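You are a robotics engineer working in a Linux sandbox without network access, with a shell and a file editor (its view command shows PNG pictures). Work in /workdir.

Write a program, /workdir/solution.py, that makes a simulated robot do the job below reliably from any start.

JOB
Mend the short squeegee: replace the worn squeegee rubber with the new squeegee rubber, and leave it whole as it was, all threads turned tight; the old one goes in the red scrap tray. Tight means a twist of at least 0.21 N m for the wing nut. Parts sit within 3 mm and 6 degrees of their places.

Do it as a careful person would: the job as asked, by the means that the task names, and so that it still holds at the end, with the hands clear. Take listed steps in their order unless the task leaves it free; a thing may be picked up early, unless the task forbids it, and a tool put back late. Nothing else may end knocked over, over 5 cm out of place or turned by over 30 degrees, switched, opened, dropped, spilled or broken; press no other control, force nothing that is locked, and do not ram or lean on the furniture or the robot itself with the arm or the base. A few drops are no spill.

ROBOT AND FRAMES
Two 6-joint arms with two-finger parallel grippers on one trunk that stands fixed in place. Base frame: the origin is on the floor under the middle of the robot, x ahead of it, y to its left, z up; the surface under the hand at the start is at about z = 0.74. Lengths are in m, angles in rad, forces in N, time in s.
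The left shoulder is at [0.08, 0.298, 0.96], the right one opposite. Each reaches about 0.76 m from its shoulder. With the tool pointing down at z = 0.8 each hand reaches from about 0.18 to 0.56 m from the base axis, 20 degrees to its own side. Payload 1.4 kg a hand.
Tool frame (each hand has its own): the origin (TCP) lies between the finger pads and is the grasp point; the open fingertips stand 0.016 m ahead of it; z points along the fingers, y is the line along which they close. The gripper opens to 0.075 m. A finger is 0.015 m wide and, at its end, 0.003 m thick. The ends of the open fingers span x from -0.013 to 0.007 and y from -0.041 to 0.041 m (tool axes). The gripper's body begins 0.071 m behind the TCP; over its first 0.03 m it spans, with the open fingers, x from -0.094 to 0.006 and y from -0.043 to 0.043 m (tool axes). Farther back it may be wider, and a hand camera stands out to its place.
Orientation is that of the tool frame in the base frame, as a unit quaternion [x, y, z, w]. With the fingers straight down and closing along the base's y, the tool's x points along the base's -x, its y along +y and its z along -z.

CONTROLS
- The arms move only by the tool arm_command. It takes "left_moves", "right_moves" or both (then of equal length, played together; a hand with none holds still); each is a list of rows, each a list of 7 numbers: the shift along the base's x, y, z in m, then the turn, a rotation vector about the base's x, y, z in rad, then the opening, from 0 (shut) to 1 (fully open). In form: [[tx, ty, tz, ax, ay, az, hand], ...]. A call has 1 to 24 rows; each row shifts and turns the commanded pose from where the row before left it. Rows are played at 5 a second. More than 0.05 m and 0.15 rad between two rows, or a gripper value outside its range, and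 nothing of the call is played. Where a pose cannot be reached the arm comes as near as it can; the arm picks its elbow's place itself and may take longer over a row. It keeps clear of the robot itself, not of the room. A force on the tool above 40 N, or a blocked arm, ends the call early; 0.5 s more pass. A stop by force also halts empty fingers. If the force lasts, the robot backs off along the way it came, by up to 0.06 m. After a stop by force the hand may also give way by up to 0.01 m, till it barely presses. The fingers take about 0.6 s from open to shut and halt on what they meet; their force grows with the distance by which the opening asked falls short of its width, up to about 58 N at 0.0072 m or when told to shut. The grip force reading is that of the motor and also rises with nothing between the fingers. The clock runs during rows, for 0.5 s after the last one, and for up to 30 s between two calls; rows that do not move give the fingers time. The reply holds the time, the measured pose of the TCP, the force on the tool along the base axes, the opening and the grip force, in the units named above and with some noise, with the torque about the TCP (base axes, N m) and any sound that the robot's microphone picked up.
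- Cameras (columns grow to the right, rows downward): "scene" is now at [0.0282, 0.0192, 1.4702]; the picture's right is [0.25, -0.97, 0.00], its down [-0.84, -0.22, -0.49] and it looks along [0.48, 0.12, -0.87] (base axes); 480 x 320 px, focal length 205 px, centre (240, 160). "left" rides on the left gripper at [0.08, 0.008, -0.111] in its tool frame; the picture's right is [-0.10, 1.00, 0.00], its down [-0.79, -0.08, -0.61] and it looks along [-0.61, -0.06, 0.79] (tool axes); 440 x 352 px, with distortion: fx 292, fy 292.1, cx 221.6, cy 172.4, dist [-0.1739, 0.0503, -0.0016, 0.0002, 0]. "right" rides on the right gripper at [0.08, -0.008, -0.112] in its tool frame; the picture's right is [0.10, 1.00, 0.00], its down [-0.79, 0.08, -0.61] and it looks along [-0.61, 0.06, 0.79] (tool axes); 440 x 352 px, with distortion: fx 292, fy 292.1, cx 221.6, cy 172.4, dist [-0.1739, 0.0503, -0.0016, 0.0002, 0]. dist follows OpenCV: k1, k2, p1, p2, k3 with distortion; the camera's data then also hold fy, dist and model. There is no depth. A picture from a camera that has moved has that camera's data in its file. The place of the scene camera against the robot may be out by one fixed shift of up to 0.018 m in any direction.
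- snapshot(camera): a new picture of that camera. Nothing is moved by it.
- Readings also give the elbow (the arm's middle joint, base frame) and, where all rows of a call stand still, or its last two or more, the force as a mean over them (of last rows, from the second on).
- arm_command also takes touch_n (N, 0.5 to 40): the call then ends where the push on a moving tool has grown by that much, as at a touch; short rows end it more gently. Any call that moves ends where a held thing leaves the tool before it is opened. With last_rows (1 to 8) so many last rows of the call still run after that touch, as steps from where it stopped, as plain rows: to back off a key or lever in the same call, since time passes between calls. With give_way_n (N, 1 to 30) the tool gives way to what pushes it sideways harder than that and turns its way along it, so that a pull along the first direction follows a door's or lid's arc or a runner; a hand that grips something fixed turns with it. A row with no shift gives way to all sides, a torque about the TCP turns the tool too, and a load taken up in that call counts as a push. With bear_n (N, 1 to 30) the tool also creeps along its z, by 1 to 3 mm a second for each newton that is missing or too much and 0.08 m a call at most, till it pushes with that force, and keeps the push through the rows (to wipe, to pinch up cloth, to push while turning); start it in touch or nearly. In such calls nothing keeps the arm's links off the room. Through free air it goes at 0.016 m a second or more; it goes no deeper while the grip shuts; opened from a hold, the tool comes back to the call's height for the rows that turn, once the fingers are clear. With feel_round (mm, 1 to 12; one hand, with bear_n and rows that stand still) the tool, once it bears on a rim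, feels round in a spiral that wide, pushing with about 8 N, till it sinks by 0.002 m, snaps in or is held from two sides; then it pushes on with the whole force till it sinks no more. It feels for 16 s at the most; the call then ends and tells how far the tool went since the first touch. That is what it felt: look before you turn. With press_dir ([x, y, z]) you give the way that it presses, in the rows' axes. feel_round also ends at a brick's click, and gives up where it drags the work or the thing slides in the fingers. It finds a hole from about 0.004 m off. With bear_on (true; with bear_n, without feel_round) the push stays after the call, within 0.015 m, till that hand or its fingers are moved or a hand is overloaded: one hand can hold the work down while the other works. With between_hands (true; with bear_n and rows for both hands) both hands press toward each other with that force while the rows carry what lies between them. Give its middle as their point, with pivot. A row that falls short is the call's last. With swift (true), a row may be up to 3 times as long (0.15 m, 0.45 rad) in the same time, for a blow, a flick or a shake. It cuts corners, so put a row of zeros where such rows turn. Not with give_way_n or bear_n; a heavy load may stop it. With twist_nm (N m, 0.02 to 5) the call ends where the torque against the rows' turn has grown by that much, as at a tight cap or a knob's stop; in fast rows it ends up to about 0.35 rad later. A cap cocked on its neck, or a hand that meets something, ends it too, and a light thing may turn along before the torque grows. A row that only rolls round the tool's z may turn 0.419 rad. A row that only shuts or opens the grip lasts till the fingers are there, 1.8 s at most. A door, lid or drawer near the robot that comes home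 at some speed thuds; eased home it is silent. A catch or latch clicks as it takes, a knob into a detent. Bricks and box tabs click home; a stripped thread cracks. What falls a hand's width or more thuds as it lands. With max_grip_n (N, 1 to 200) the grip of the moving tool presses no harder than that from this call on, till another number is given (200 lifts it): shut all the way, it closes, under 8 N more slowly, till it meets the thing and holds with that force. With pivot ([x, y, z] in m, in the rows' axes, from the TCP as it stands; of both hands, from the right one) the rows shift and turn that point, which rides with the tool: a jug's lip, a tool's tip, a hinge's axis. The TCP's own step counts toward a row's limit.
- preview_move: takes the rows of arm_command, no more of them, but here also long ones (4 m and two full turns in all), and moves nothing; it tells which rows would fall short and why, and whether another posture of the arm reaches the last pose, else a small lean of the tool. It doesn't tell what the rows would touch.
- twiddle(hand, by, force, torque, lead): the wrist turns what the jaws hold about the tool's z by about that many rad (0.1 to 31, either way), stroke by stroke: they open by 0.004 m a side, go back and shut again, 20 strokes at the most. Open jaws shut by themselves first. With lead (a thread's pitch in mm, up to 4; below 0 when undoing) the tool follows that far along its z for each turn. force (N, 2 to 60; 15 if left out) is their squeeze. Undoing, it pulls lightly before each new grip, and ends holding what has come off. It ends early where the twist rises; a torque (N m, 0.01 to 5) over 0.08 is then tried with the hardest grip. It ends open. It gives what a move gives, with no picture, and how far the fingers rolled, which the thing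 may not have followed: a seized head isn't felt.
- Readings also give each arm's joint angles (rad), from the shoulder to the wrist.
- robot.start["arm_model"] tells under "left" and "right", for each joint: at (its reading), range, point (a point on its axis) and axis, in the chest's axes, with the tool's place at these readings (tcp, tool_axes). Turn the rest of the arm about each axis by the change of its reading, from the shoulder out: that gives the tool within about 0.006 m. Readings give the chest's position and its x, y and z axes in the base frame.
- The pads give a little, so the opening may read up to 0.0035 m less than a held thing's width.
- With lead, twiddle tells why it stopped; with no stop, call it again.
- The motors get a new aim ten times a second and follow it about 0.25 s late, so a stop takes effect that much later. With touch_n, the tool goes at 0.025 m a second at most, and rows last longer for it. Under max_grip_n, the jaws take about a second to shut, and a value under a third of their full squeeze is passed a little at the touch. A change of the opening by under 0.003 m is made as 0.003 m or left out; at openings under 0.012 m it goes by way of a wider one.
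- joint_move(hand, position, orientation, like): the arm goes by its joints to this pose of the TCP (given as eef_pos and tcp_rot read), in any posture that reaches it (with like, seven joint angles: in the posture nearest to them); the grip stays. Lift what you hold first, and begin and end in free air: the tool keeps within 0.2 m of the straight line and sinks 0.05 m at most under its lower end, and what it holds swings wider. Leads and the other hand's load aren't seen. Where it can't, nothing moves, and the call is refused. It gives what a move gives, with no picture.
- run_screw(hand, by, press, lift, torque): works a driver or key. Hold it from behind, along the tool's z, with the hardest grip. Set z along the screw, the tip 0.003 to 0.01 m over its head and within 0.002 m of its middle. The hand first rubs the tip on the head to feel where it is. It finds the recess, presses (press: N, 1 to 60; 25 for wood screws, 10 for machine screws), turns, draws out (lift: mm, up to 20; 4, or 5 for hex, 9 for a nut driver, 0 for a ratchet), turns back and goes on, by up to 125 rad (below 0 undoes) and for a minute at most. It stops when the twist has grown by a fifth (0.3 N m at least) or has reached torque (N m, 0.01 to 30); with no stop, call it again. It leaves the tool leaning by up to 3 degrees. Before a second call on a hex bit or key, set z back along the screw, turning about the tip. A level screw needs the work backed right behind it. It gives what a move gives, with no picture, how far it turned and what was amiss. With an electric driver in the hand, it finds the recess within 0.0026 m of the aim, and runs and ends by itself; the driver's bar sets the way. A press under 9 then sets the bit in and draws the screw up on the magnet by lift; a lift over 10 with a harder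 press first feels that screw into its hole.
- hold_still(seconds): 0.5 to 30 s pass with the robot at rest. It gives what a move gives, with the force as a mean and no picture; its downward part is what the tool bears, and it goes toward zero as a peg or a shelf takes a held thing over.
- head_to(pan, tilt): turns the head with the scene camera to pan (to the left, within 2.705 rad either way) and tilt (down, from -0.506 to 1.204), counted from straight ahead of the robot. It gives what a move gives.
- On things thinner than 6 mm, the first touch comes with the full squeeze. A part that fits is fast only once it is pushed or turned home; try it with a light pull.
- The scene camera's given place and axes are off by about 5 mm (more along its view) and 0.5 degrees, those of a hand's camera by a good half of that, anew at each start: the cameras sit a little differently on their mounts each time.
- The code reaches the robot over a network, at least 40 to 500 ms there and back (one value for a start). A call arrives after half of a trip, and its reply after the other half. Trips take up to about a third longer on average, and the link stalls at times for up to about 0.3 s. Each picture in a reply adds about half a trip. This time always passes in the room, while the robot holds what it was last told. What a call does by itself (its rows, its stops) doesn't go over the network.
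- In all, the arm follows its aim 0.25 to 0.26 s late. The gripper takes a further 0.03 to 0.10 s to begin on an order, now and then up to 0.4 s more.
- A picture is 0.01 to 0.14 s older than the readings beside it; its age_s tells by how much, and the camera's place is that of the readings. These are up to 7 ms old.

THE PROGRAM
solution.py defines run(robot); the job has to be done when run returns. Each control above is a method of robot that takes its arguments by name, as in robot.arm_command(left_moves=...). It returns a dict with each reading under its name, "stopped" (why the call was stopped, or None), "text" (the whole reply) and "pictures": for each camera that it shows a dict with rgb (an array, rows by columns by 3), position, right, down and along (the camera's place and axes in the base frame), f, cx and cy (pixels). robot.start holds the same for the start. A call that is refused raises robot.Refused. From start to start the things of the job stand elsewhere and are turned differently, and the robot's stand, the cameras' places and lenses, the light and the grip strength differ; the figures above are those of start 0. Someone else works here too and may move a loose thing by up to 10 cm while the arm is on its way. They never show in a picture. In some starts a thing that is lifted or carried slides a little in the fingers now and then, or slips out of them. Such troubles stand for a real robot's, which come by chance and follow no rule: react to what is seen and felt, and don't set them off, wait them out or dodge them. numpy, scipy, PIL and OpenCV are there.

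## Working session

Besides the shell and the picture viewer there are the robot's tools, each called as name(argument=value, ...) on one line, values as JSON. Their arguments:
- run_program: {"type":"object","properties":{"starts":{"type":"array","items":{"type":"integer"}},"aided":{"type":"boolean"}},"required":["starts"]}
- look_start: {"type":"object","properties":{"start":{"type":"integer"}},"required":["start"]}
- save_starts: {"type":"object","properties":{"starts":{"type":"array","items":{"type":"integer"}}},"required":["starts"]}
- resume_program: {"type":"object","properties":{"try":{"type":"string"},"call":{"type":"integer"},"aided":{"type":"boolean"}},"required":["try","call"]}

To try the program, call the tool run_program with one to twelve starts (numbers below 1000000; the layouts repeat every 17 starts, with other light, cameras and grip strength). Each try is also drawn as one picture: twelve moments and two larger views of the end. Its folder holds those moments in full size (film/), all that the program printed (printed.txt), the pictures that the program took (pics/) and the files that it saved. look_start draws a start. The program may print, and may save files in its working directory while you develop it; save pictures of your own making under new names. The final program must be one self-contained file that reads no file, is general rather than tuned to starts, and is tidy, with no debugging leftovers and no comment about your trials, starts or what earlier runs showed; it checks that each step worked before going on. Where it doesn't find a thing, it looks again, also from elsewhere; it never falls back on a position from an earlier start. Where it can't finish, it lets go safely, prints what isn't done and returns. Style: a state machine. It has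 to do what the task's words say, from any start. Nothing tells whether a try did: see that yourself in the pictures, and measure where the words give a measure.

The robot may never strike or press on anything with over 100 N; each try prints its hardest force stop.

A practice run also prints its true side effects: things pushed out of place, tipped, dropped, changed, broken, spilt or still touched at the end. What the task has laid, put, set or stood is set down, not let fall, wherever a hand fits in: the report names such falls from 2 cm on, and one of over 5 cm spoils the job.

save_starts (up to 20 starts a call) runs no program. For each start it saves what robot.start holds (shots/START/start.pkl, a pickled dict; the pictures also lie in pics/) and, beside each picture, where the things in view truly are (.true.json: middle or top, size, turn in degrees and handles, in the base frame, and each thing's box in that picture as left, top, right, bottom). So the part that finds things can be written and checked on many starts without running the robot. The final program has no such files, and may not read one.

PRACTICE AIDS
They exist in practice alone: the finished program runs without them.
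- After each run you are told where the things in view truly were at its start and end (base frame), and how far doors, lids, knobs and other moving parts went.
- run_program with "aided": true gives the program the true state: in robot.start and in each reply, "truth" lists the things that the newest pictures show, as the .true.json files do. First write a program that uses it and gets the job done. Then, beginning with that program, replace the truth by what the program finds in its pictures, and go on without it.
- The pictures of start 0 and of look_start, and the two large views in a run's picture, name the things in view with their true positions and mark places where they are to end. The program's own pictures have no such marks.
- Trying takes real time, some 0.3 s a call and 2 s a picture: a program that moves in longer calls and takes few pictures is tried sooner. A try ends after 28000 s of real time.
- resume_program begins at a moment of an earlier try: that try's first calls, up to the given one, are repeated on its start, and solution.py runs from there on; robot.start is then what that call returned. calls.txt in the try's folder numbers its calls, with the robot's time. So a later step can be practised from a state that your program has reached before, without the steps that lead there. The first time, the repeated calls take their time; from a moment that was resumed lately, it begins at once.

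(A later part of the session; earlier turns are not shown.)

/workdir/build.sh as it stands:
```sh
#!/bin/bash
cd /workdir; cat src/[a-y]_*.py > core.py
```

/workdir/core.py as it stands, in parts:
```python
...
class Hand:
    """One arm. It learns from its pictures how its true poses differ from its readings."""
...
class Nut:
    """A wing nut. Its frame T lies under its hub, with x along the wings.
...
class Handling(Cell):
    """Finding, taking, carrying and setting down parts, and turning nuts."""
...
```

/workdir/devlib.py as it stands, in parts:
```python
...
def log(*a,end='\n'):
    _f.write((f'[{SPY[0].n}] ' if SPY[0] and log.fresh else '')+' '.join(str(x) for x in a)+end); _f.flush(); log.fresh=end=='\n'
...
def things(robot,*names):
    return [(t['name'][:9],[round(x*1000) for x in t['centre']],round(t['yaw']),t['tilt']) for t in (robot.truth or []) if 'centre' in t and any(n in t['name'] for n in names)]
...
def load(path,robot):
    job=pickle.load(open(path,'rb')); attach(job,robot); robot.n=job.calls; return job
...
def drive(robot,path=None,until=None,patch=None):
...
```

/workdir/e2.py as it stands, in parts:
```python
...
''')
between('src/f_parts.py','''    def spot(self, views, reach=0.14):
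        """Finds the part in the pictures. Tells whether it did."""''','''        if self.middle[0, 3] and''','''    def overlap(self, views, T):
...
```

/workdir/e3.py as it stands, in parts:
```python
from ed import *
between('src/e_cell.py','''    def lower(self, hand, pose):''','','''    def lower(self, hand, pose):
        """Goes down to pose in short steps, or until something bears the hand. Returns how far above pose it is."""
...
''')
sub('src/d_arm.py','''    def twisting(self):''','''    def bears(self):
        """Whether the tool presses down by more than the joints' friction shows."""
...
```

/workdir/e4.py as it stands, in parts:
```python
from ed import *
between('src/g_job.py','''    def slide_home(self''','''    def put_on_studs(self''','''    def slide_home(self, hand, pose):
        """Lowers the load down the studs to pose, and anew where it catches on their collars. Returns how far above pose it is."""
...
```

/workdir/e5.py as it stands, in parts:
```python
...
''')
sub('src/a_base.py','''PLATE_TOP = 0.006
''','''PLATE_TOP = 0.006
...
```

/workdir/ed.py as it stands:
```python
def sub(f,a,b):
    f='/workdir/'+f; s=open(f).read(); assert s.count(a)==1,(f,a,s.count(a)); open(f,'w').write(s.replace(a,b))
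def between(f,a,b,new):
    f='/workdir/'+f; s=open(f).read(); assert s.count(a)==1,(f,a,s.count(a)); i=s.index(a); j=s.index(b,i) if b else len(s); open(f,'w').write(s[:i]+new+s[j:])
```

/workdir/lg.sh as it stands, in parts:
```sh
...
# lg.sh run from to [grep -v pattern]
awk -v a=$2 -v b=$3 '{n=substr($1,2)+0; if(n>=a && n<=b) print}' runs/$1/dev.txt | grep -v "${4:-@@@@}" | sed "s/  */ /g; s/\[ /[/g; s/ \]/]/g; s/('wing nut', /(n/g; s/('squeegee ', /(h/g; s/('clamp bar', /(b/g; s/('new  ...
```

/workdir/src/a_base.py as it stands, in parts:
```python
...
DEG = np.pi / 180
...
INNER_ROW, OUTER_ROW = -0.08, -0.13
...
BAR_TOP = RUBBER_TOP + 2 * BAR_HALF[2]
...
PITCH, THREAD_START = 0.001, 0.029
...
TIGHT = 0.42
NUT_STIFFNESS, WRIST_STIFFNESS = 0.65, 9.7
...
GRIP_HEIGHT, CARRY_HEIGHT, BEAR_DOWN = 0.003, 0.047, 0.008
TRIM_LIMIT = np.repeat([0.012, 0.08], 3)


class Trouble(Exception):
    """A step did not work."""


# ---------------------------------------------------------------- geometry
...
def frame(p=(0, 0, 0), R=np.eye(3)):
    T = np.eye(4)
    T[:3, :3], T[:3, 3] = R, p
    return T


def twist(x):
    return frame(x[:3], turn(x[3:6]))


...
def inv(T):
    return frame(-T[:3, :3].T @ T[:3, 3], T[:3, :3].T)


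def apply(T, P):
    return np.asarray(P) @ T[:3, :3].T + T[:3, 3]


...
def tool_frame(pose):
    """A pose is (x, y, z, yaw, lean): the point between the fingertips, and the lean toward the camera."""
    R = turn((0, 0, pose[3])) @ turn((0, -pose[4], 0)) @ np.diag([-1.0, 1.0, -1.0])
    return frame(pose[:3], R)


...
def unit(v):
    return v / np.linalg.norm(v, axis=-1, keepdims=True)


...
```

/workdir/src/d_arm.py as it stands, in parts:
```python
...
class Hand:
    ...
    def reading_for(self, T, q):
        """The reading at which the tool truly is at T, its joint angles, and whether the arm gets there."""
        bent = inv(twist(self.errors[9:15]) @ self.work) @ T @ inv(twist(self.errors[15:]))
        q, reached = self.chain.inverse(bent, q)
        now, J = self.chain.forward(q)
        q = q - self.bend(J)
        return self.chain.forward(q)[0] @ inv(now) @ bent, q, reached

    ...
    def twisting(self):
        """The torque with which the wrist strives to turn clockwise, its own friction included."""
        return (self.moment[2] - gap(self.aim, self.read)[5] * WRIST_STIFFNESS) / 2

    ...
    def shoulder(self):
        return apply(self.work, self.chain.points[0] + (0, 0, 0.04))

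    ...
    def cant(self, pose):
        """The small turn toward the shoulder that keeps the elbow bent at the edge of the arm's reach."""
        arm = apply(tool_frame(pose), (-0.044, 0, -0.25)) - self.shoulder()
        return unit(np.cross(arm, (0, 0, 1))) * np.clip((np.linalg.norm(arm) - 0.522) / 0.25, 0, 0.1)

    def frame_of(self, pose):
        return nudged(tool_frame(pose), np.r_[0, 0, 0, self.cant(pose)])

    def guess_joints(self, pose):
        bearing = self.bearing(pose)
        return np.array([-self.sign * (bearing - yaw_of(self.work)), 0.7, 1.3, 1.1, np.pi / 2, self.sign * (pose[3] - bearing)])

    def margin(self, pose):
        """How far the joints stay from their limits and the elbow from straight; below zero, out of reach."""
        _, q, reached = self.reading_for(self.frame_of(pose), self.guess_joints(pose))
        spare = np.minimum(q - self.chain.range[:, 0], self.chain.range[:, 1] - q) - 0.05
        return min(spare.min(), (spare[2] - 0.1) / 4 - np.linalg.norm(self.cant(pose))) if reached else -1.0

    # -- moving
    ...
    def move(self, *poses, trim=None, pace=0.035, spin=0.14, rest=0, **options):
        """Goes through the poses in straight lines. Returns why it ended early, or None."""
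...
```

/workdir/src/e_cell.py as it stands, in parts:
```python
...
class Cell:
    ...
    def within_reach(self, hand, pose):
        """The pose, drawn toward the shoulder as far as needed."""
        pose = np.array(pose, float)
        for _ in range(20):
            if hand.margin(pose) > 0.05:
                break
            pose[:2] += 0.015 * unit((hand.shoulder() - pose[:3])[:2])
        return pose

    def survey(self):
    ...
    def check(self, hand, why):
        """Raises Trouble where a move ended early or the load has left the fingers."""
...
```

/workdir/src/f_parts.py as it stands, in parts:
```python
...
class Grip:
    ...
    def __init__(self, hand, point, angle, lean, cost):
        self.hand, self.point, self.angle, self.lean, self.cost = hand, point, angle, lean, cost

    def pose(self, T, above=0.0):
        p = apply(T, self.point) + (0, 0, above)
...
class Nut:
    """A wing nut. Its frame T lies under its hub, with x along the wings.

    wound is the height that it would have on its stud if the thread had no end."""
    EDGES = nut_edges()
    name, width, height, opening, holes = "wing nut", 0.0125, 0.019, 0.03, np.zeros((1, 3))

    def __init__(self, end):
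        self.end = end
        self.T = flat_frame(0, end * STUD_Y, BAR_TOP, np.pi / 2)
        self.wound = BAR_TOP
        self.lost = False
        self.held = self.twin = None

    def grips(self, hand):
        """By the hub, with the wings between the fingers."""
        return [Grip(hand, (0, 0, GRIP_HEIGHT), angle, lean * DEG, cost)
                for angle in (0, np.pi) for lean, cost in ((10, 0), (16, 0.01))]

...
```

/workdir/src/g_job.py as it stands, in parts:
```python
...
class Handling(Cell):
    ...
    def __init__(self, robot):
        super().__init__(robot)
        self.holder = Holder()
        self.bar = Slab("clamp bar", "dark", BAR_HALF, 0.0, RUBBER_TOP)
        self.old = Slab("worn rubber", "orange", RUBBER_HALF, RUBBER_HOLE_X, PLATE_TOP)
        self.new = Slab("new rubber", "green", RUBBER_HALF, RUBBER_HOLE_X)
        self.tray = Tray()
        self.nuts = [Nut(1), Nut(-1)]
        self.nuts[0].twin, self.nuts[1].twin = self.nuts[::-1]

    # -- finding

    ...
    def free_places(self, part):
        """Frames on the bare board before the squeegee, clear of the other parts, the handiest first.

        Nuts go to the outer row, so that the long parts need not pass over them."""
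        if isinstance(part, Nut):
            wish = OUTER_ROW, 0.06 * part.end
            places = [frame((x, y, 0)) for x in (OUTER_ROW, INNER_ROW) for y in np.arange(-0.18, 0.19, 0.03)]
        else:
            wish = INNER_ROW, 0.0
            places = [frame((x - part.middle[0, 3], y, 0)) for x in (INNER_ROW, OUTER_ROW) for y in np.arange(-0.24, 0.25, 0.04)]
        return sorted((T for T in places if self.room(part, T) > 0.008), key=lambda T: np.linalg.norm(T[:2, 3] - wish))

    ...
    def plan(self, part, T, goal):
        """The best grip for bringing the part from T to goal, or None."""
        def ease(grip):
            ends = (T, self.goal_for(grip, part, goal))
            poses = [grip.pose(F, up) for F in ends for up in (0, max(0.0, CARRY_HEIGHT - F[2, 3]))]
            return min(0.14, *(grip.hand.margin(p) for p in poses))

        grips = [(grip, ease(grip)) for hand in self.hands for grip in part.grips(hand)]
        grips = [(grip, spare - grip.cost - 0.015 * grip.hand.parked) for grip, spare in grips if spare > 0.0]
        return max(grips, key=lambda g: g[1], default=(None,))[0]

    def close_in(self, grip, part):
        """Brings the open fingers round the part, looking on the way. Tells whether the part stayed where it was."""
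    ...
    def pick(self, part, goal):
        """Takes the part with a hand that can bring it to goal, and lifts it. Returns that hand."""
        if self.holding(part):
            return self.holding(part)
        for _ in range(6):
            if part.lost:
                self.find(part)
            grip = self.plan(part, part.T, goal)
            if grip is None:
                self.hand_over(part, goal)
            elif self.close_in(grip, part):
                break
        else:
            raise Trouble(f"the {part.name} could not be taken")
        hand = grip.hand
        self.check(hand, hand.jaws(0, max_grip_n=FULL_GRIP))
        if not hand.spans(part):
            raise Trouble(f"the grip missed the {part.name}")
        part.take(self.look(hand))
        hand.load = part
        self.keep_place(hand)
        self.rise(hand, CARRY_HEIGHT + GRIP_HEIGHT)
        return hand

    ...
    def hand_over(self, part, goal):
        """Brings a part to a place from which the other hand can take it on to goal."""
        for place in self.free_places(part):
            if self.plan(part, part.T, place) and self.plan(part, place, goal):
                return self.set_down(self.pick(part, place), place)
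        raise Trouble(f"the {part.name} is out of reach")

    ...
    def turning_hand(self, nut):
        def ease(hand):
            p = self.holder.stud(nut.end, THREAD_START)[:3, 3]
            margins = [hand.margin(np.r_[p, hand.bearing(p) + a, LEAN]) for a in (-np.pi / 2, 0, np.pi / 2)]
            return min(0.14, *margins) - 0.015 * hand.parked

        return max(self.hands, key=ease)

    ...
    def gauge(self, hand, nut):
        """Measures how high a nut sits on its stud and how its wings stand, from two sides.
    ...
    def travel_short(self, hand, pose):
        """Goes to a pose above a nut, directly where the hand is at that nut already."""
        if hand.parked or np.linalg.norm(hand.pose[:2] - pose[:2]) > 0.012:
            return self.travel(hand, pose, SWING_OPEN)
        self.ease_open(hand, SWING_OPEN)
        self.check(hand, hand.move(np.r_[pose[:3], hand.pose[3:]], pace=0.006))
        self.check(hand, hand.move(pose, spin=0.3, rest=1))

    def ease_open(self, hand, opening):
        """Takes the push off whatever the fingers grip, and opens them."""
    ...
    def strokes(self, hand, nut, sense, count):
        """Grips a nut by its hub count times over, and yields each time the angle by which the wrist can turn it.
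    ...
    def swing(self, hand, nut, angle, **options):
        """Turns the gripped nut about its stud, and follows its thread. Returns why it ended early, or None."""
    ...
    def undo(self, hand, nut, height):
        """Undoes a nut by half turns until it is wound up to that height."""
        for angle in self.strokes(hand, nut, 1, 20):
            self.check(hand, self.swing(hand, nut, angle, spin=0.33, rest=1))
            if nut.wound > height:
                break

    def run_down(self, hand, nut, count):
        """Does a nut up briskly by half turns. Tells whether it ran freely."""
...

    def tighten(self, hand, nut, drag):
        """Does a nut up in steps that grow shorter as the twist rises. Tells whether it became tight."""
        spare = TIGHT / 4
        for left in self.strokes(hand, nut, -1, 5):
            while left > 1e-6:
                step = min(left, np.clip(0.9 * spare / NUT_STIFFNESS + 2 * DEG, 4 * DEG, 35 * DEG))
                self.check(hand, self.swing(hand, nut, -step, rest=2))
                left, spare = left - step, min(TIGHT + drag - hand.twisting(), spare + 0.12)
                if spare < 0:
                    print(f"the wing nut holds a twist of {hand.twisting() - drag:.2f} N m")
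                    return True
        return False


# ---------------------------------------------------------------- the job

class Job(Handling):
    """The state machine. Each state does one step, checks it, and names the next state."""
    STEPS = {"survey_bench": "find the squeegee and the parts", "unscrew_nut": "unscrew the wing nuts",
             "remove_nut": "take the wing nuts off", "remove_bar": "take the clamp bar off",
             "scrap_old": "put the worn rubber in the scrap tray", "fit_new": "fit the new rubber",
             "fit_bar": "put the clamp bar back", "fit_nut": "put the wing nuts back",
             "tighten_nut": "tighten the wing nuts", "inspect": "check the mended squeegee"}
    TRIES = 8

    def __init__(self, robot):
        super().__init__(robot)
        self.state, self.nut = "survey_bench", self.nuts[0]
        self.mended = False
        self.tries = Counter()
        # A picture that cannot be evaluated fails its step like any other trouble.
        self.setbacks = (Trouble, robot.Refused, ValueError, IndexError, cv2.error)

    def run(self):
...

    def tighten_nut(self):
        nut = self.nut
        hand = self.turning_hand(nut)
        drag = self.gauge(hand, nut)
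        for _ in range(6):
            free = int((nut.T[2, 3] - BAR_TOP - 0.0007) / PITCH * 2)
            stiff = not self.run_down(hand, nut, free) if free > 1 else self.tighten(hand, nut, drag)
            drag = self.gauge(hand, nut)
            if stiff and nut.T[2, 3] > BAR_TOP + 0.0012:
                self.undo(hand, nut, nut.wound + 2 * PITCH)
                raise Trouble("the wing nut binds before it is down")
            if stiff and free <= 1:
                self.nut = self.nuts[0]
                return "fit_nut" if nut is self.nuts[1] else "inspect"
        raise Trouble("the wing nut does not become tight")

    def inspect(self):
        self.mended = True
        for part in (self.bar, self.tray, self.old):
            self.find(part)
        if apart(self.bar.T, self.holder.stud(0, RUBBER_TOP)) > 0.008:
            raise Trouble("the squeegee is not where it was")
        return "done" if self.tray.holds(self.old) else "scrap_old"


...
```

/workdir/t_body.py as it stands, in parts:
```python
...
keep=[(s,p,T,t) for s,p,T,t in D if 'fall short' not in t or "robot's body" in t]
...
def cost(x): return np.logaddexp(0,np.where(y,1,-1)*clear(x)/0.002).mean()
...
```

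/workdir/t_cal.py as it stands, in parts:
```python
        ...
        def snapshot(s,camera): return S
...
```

```bash
cd /workdir; head -1 runs/046_start37/printed.txt; grep -n "cmd " runs/044_start23/dev.txt | sed "s/('wing nut', //g; s/('squeegee ', //g; s/  */ /g" | cut -c1-150 | head -70
```

```text
start yaw 54.9 w 0.0115 g 49.6 M [-0.17, -0.37, 0.22] F [0.7, 0.8, 11.3] [('wing n', 0.056, 0.781, 76.0, 0), ('wing n', -0.034, 0.781, 115.0, 0), ('squeeg', 0.011, 0.767, -90.0, 0)]
21:[864] grip cmd -37.3 tool -37.7 tw -0.19 w 0.0118 [[455, 105, 781], 144, 0), [455, 15, 781], 130, 0), [479, 60, 767], -90, 0)]
22:[866] cmd -42.3 tool -40.0 tw 0.18 w 0.0118 [[455, 105, 781], 143, 0), [455, 15, 781], 130, 0), [479, 60, 767], -90, 0)]
23:[868] cmd -47.3 tool -45.2 tw 0.13 w 0.0115 [[455, 105, 781], 143, 0), [455, 15, 781], 130, 0), [479, 60, 767], -90, 0)]
24:[870] cmd -52.3 tool -50.7 tw 0.06 w 0.0113 [[456, 105, 781], 143, 0), [455, 15, 781], 130, 0), [479, 60, 767], -90, 0)]
25:[872] cmd -57.3 tool -54.2 tw 0.33 w 0.0113 [[456, 105, 781], 143, 0), [455, 15, 781], 130, 0), [479, 60, 767], -90, 0)]
26:[874] cmd -62.3 tool -58.0 tw 0.51 w 0.0113 [[456, 105, 781], 139, 0), [455, 15, 781], 130, 0), [479, 60, 767], -90, 0)]
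27:[876] cmd -67.3 tool -62.6 tw 0.58 w 0.0113 [[456, 105, 781], 135, 0), [455, 15, 781], 130, 0), [479, 60, 767], -90, 0)]
28:[878] cmd -72.3 tool -67.2 tw 0.62 w 0.0113 [[456, 105, 781], 131, 0), [455, 15, 781], 130, 0), [479, 60, 767], -90, 0)]
29:[880] cmd -77.3 tool -71.8 tw 0.72 w 0.0113 [[456, 105, 781], 126, 0), [455, 15, 781], 130, 0), [479, 60, 767], -90, 0)]
30:[882] cmd -82.3 tool -76.7 tw 0.75 w 0.0113 [[456, 105, 781], 122, 0), [455, 15, 781], 130, 0), [479, 60, 767], -90, 0)]
31:[884] cmd -87.3 tool -81.4 tw 0.78 w 0.0113 [[455, 105, 782], 117, 1), [455, 15, 782], 130, 1), [479, 60, 767], -90, 1)]
32:[886] cmd -92.3 tool -85.8 tw 0.88 w 0.0113 [[455, 105, 782], 113, 1), [455, 15, 782], 130, 1), [479, 60, 768], -90, 1)]
33:[888] cmd -97.3 tool -90.7 tw 0.90 w 0.0115 [[455, 105, 782], 109, 2), [454, 15, 782], 130, 2), [479, 60, 768], -90, 2)]
34:[890] cmd -102.3 tool -95.4 tw 0.95 w 0.0115 [[454, 105, 782], 106, 3), [454, 15, 782], 130, 3), [479, 60, 768], -90, 3)]
35:[892] cmd -107.3 tool -100.0 tw 1.00 w 0.0118 [[454, 105, 782], 102, 4), [453, 15, 782], 130, 4), [478, 60, 769], -90, 4)]
36:[894] cmd -112.3 tool -105.2 tw 1.01 w 0.0118 [[453, 105, 782], 98, 5), [453, 15, 782], 130, 5), [478, 60, 770], -90, 5)]
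37:[896] cmd -114.4 tool -107.3 tw 1.00 w 0.0118 [[453, 105, 782], 96, 6), [452, 15, 782], 130, 6), [478, 60, 770], -91, 6)]
38:[903] grip cmd 65.6 tool 69.7 tw 0.60 w 0.0120 [[457, 105, 783], 91, 4), [455, 15, 783], 129, 4), [480, 60, 770], -91, 4)]
39:[905] cmd 60.6 tool 68.0 tw 1.08 w 0.0118 [[457, 105, 783], 89, 4), [455, 15, 783], 129, 4), [480, 60, 770], -91, 4)]
40:[907] cmd 55.6 tool 63.1 tw 1.14 w 0.0118 [[457, 105, 783], 85, 4), [455, 15, 783], 129, 4), [481, 60, 770], -91, 4)]
41:[909] cmd 50.6 tool 58.8 tw 1.25 w 0.0120 [[457, 105, 783], 81, 4), [455, 15, 783], 129, 4), [481, 60, 770], -91, 4)]
42:[911] cmd 45.6 tool 54.1 tw 1.31 w 0.0120 [[457, 105, 783], 77, 4), [455, 15, 783], 129, 4), [481, 60, 770], -91, 4)]
43:[913] cmd 40.6 tool 49.3 tw 1.35 w 0.0120 [[457, 105, 783], 72, 3), [455, 15, 783], 129, 4), [481, 60, 770], -91, 4)]
44:[915] cmd 35.6 tool 44.7 tw 1.41 w 0.0120 [[457, 105, 783], 68, 4), [455, 15, 783], 129, 4), [481, 60, 770], -91, 4)]
45:[917] cmd 30.6 tool 40.2 tw 1.48 w 0.0122 [[457, 105, 783], 63, 4), [455, 15, 783], 129, 4), [481, 60, 770], -91, 4)]
46:[919] cmd 25.6 tool 35.8 tw 1.54 w 0.0122 [[457, 105, 783], 59, 4), [455, 15, 783], 129, 4), [481, 60, 770], -91, 4)]
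47:[921] cmd 20.6 tool 31.1 tw 1.63 w 0.0122 [[457, 105, 783], 55, 4), [455, 15, 783], 129, 4), [481, 60, 770], -91, 4)]
48:[923] cmd 15.6 tool 26.4 tw 1.71 w 0.0124 [[457, 105, 782], 50, 4), [455, 15, 782], 129, 4), [481, 60, 770], -91, 4)]
49:[925] cmd 10.6 tool 22.1 tw 1.77 w 0.0124 [[457, 105, 782], 46, 4), [455, 15, 782], 129, 4), [481, 60, 770], -91, 4)]
50:[927] cmd 5.6 tool 15.9 tw 1.59 w 0.0124 [[457, 105, 782], 40, 4), [455, 15, 782], 129, 4), [481, 60, 770], -91, 4)]
51:[929] cmd 0.6 tool 10.9 tw 1.53 w 0.0124 [[457, 105, 782], 34, 4), [455, 15, 782], 129, 4), [481, 60, 770], -91, 4)]
52:[931] cmd -4.4 tool 6.3 tw 1.61 w 0.0122 [[457, 105, 782], 29, 4), [455, 15, 782], 129, 4), [481, 60, 770], -91, 4)]
53:[933] cmd -9.4 tool -0.0 tw 1.42 w 0.0120 [[457, 105, 782], 22, 4), [455, 15, 782], 129, 4), [481, 60, 770], -91, 4)]
54:[935] cmd -14.4 tool -4.2 tw 1.51 w 0.0122 [[457, 105, 782], 18, 4), [455, 15, 782], 129, 4), [481, 60, 770], -91, 4)]
55:[937] cmd -19.4 tool -8.1 tw 1.73 w 0.0122 [[457, 105, 782], 14, 4), [455, 15, 782], 129, 4), [481, 60, 770], -91, 4)]
56:[939] cmd -24.4 tool -11.5 tw 1.94 w 0.0122 [[457, 105, 782], 11, 4), [455, 15, 782], 129, 4), [481, 60, 770], -91, 4)]
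57:[941] cmd -29.4 tool -19.9 tw 1.42 w 0.0128 [[457, 105, 782], 5, 4), [455, 15, 782], 129, 4), [481, 60, 770], -91, 4)]
58:[943] cmd -34.4 tool -22.8 tw 1.74 w 0.0126 [[457, 105, 782], 2, 4), [455, 15, 782], 129, 4), [481, 60, 770], -91, 4)]
59:[945] cmd -39.4 tool -26.6 tw 1.93 w 0.0128 [[457, 105, 782], -2, 4), [455, 15, 782], 129, 4), [481, 60, 770], -91, 4)]
60:[947] cmd -44.4 tool -31.5 tw 1.98 w 0.0130 [[457, 105, 782], -6, 4), [455, 15, 782], 129, 4), [481, 60, 770], -91, 4)]
61:[949] cmd -49.4 tool -35.7 tw 2.07 w 0.0132 [[457, 105, 782], -10, 4), [455, 15, 782], 129, 4), [481, 60, 770], -91, 4)]
62:[951] cmd -54.4 tool -41.8 tw 1.91 w 0.0137 [[457, 105, 782], -14, 4), [455, 15, 782], 129, 4), [481, 60, 770], -91, 4)]
63:[953] cmd -59.4 tool -46.5 tw 1.96 w 0.0141 [[457, 105, 782], -18, 4), [455, 15, 782], 129, 4), [481, 60, 770], -91, 4)]
64:[955] cmd -64.4 tool -50.7 tw 2.10 w 0.0143 [[457, 105, 782], -21, 4), [455, 15, 782], 129, 4), [481, 60, 770], -91, 4)]
```

```bash
cd /workdir; cp -r src src_v1; cat > e6.py <<'E'
from ed import *
sub('src/a_base.py','''TRIM_LIMIT = np.repeat([0.012, 0.08], 3)
''','''TRIM_LIMIT = np.repeat([0.012, 0.08], 3)

# A gripper keeps off the trunk while these balls (tool x, tool z from the fingertips, radius) stay clear of the
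# corner TRUNK_EDGE (base x and z). Nuts are not set down nearer to the robot than NEAREST_PLACE (base x).
GRIPPER_BALLS = np.array([(0.137, -0.16, 0.031), (-0.039, -0.116, 0.139), (-0.011, -0.037, 0.105)])
TRUNK_EDGE, NEAREST_PLACE = (0.1, 0.857), 0.26
''')
sub('src/d_arm.py','''    def margin(self, pose):
        """How far the joints stay from their limits and the elbow from straight; below zero, out of reach."""
        _, q, reached = self.reading_for(self.frame_of(pose), self.guess_joints(pose))
        spare = np.minimum(q - self.chain.range[:, 0], self.chain.range[:, 1] - q) - 0.05
        return min(spare.min(), (spare[2] - 0.1) / 4 - np.linalg.norm(self.cant(pose))) if reached else -1.0
''','''    def clearance(self, pose):
        """How far the gripper stays from the robot's trunk."""
        x, z, radius = GRIPPER_BALLS.T
        balls = apply(inv(self.work) @ tool_frame(pose), np.c_[x, 0 * x, z])
        return (np.linalg.norm(np.maximum(balls[:, ::2] - TRUNK_EDGE, 0), axis=1) - radius).min()

    def margin(self, pose):
        """How far the joints stay from their limits, the elbow from straight and the gripper from the trunk.

        Below zero, the pose is out of reach."""
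        _, q, reached = self.reading_for(self.frame_of(pose), self.guess_joints(pose))
        spare = np.minimum(q - self.chain.range[:, 0], self.chain.range[:, 1] - q) - 0.05
        bend = (spare[2] - 0.1) / 4 - np.linalg.norm(self.cant(pose))
        return min(spare.min(), bend, 3 * self.clearance(pose) + 0.045) if reached else -1.0
''')
sub('src/e_cell.py','''        """The pose, drawn toward the shoulder as far as needed."""
        pose = np.array(pose, float)
        for _ in range(20):
            if hand.margin(pose) > 0.05:
                break
            pose[:2] += 0.015 * unit((hand.shoulder() - pose[:3])[:2])
        return pose
''','''        """The pose, moved off the trunk or toward the shoulder as far as needed."""
        pose = np.array(pose, float)
        for _ in range(20):
            if hand.clearance(pose) < 0.015:
                pose[0] += 0.01
            elif hand.margin(pose) < 0.05:
                pose[:2] += 0.015 * unit((hand.shoulder() - pose[:3])[:2])
            else:
                break
        return pose
''')
sub('src/f_parts.py','''        self.hand, self.point, self.angle, self.lean, self.cost = hand, point, angle, lean, cost
''','''        self.hand, self.point, self.angle, self.lean, self.cost = hand, point, angle, lean, cost
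        self.kind = hand.side, angle, lean
''')
sub('src/f_parts.py','''for lean, cost in ((10, 0), (16, 0.01))]''','''for lean, cost in ((10, 0), (16, 0.01), (0, 0.015), (-10, 0.03))]''')
sub('src/f_parts.py','''    wound is the height that it would have on its stud if the thread had no end."""''','''    wound is the height that it would have on its stud if the thread had no end; snug, that it has borne a twist."""''')
sub('src/f_parts.py','''        self.wound = BAR_TOP
        self.lost = False
''','''        self.wound = BAR_TOP
        self.lost = self.snug = False
''')
sub('src/g_job.py','''        self.nuts[0].twin, self.nuts[1].twin = self.nuts[::-1]
''','''        self.nuts[0].twin, self.nuts[1].twin = self.nuts[::-1]
        self.failed_grips = Counter()
''')
sub('src/g_job.py','''        Nuts go to the outer row, so that the long parts need not pass over them."""
        if isinstance(part, Nut):
            wish = OUTER_ROW, 0.06 * part.end
            places = [frame((x, y, 0)) for x in (OUTER_ROW, INNER_ROW) for y in np.arange(-0.18, 0.19, 0.03)]
''','''        Nuts go where the long parts need not pass over them: to the outer row or, where that is too near the robot,
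        to the end of the inner row that is away from the tray."""
        if isinstance(part, Nut):
            wish = OUTER_ROW, 0.06 * part.end
            if apply(inv(self.hands[0].work), (*wish, 0))[0] < NEAREST_PLACE:
                wish = INNER_ROW, -0.18 * np.sign(self.tray.T[1, 3]) + 0.03 * part.end
            places = [frame((x, y, 0)) for x in (OUTER_ROW, INNER_ROW) for y in np.arange(-0.21, 0.22, 0.03)]
''')
sub('src/g_job.py','''        grips = [(grip, ease(grip)) for hand in self.hands for grip in part.grips(hand)]
        grips = [(grip, spare - grip.cost - 0.015 * grip.hand.parked) for grip, spare in grips if spare > 0.0]
        return max(grips, key=lambda g: g[1], default=(None,))[0]
''','''        def cost(grip):
            return grip.cost + 0.015 * grip.hand.parked + 0.04 * self.failed_grips[part, grip.kind]

        grips = [(grip, ease(grip)) for hand in self.hands for grip in part.grips(hand)]
        return max((g for g in grips if g[1] > 0), key=lambda g: g[1] - cost(g[0]), default=(None,))[0]
''')
sub('src/g_job.py','''            if grip is None:
                self.hand_over(part, goal)
            elif self.close_in(grip, part):
                break
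''','''            if grip is None:
                self.hand_over(part, goal)
                continue
            try:
                if self.close_in(grip, part):
                    break
            except Trouble:
                self.failed_grips[part, grip.kind] += 1
                raise
''')
sub('src/g_job.py','''        self.check(hand, hand.move(pose, spin=0.3, rest=1))

    def ease_open''','''        if hand.move(pose, spin=0.3, rest=1):
            self.check(hand, hand.move(pose, rest=1))

    def ease_open''')
sub('src/g_job.py','''        for angle in self.strokes(hand, nut, 1, 20):
''','''        nut.snug = False
        for angle in self.strokes(hand, nut, 1, 20):
''')
between('src/g_job.py','    def tighten(self, hand, nut, drag):','''

# ---------------------------------------------------------------- the job''','''    def tighten(self, hand, nut, drag):
        """Does a nut up in steps that grow shorter as the twist rises. Tells whether it became tight.

        A nut that keeps turning under load is left for a fresh grip, which tells its twist more truly."""
        spare, loaded = TIGHT / 4, 0.0
        for left in self.strokes(hand, nut, -1, 5):
            while left > 1e-6:
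                step = min(left, 5 * DEG if nut.snug else np.clip(0.9 * spare / NUT_STIFFNESS + 2 * DEG, 4 * DEG, 35 * DEG))
                self.check(hand, self.swing(hand, nut, -step, rest=2))
                torque = hand.twisting() - drag
                left, spare = left - step, min(TIGHT - torque, spare + 0.12)
                loaded = loaded + step if torque > TIGHT / 3 else 0.0
                if spare < 0 or loaded > 70 * DEG:
                    print(f"the wing nut holds a twist of {torque:.2f} N m")
                    nut.snug = True
                    return spare < 0
        return False

    def make_tight(self, nut):
        """Turns a nut on its stud until it is down and holds the twist."""
        hand = self.turning_hand(nut)
        drag = self.gauge(hand, nut)
        for _ in range(7):
            free = 0 if nut.snug else int((nut.T[2, 3] - BAR_TOP - 0.0007) / PITCH * 2)
            stiff = not self.run_down(hand, nut, free) if free > 1 else self.tighten(hand, nut, drag)
            drag = self.gauge(hand, nut)
            if (stiff or nut.snug) and nut.T[2, 3] > BAR_TOP + 0.0012:
                self.undo(hand, nut, nut.wound + 2 * PITCH)
                raise Trouble("the wing nut binds before it is down")
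            if stiff and free <= 1:
                return
        raise Trouble("the wing nut does not become tight")
''')
between('src/g_job.py','    def tighten_nut(self):','''    def inspect(self):''','''    def tighten_nut(self):
        self.make_tight(self.nut)
        if self.nut is self.nuts[1]:
            self.nut = self.nuts[0]
            return "fit_nut"
        return "try_nuts"

    def try_nuts(self):
        for nut in self.nuts[::-1]:
            self.make_tight(nut)
        return "inspect"

''')
sub('src/g_job.py','''"tighten_nut": "tighten the wing nuts", "inspect": "check the mended squeegee"}''','''"tighten_nut": "tighten the wing nuts", "try_nuts": "check that both wing nuts are tight",
             "inspect": "check the mended squeegee"}''')
E
cat ed.py; python3 e6.py; ./build.sh; grep -n "def tighten" -A22 src/g_job.py | tail -45
```

```text
def sub(f,a,b):
    f='/workdir/'+f; s=open(f).read(); assert s.count(a)==1,(f,a,s.count(a)); open(f,'w').write(s.replace(a,b))
def between(f,a,b,new):
    f='/workdir/'+f; s=open(f).read(); assert s.count(a)==1,(f,a,s.count(a)); i=s.index(a); j=s.index(b,i) if b else len(s); open(f,'w').write(s[:i]+new+s[j:])
410-
411-        A nut that keeps turning under load is left for a fresh grip, which tells its twist more truly."""
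412-        spare, loaded = TIGHT / 4, 0.0
413-        for left in self.strokes(hand, nut, -1, 5):
414-            while left > 1e-6:
415-                step = min(left, 5 * DEG if nut.snug else np.clip(0.9 * spare / NUT_STIFFNESS + 2 * DEG, 4 * DEG, 35 * DEG))
416-                self.check(hand, self.swing(hand, nut, -step, rest=2))
417-                torque = hand.twisting() - drag
418-                left, spare = left - step, min(TIGHT - torque, spare + 0.12)
419-                loaded = loaded + step if torque > TIGHT / 3 else 0.0
420-                if spare < 0 or loaded > 70 * DEG:
421-                    print(f"the wing nut holds a twist of {torque:.2f} N m")
422-                    nut.snug = True
423-                    return spare < 0
424-        return False
425-
426-    def make_tight(self, nut):
427-        """Turns a nut on its stud until it is down and holds the twist."""
428-        hand = self.turning_hand(nut)
429-        drag = self.gauge(hand, nut)
430-        for _ in range(7):
--
602:    def tighten_nut(self):
603-        self.make_tight(self.nut)
604-        if self.nut is self.nuts[1]:
605-            self.nut = self.nuts[0]
606-            return "fit_nut"
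607-        return "try_nuts"
608-
609-    def try_nuts(self):
610-        for nut in self.nuts[::-1]:
611-            self.make_tight(nut)
612-        return "inspect"
613-
614-    def inspect(self):
615-        self.mended = True
616-        for part in (self.bar, self.tray, self.old):
617-            self.find(part)
618-        if apart(self.bar.T, self.holder.stud(0, RUBBER_TOP)) > 0.008:
619-            raise Trouble("the squeegee is not where it was")
620-        return "done" if self.tray.holds(self.old) else "scrap_old"
621-
622-
623-def run(robot):
624-    Job(robot).run()
```

```bash
cd /workdir; cat > e7.py <<'E'
from ed import *
sub('src/g_job.py','''            if (stiff or nut.snug) and nut.T[2, 3] > BAR_TOP + 0.0012:
''','''            down = nut.T[2, 3] < BAR_TOP + 0.0012
            nut.snug = nut.snug and down
            if stiff and not down:
''')
sub('src/g_job.py','''        if hand.move(pose, spin=0.3, rest=1):
            self.check(hand, hand.move(pose, rest=1))
''','''        why = hand.move(pose, spin=0.3, rest=1)
        self.check(hand, hand.move(pose, rest=1) if why == "out of reach" else why)
''')
E
python3 e7.py; ./build.sh; cat > t_b3.py <<'E'
import pickle,re,numpy as np
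from core import *
import t_body
from t_body import keep,y
class R: pass
r=R(); r.start=pickle.load(open(sorted(__import__('glob').glob('shots/*/start.pkl'))[0],'rb'))
h=Hand(r,'left')
c=np.array([h.clearance(p) for s,p,T,t in keep])
print('errors',((c<0)!=y).sum(),'missed',np.sort(c[y])[-8:].round(3),'false',np.sort(c[~y])[:8].round(3))
print(keep[0][1],keep[0][2][:3,3])
for lean in (-10,0,10,16):
    print(lean,[min(x for x in np.arange(0.15,0.4,0.005) if h.clearance((x,0.1,0.003,a*DEG,lean*DEG))>0).round(3).item() for a in range(0,181,30)])
E
python3 t_b3.py | tail -6
```

```text
[ 2.69174636e-01 -1.61730743e-03  3.00000000e-03 -2.82113258e+00
 -1.74532925e-01] [ 0.26653771 -0.0024925   0.76775692]
-10 [0.19, 0.195, 0.21, 0.24, 0.27, 0.29, 0.3]
0 [0.2, 0.205, 0.22, 0.24, 0.26, 0.275, 0.28]
10 [0.275, 0.255, 0.23, 0.24, 0.25, 0.255, 0.26]
16 [0.305, 0.285, 0.24, 0.24, 0.245, 0.245, 0.245]
```

```bash
cd /workdir; python3 t_b3.py | grep errors; cat > solution.py <<'E'
import sys; sys.path.insert(0,'/workdir')
from devlib import *
_sw=Handling.swing
def swing(self,hand,nut,angle,**o):
    why=_sw(self,hand,nut,angle,**o)
    if o.get('rest')==2:
        if self.state=='try_nuts':
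            self.robot.snapshot(camera=hand.side)
        log('step %.0f tw %.2f'%(angle/DEG,hand.twisting()),things(self.robot,'nut','holder') if self.state=='try_nuts' else '')
    return why
Handling.swing=swing
_grips=Nut.grips
def grips(self,hand):
    G=_grips(self,hand)
    if inv(hand.work)[0,3]<0.38:
        for g in G:
            if abs(g.lean-(-10*DEG if self.end==1 else 0))<1e-6: g.cost-=0.06
    return G
Nut.grips=grips
_ci=Handling.close_in
def close_in(self,grip,part):
    log('GRIP',part.name,grip.hand.side,round(grip.angle/DEG),round(grip.lean/DEG),'clear %.3f'%grip.hand.clearance(grip.pose(part.T)))
    return _ci(self,grip,part)
Handling.close_in=close_in
def run(robot): drive(robot)
E
```

```text
errors 38 missed [0.005 0.006 0.007 0.01  0.01  0.011 0.021 0.022] false [-0.02  -0.019 -0.012 -0.011 -0.01  -0.007 -0.006 -0.005]
```

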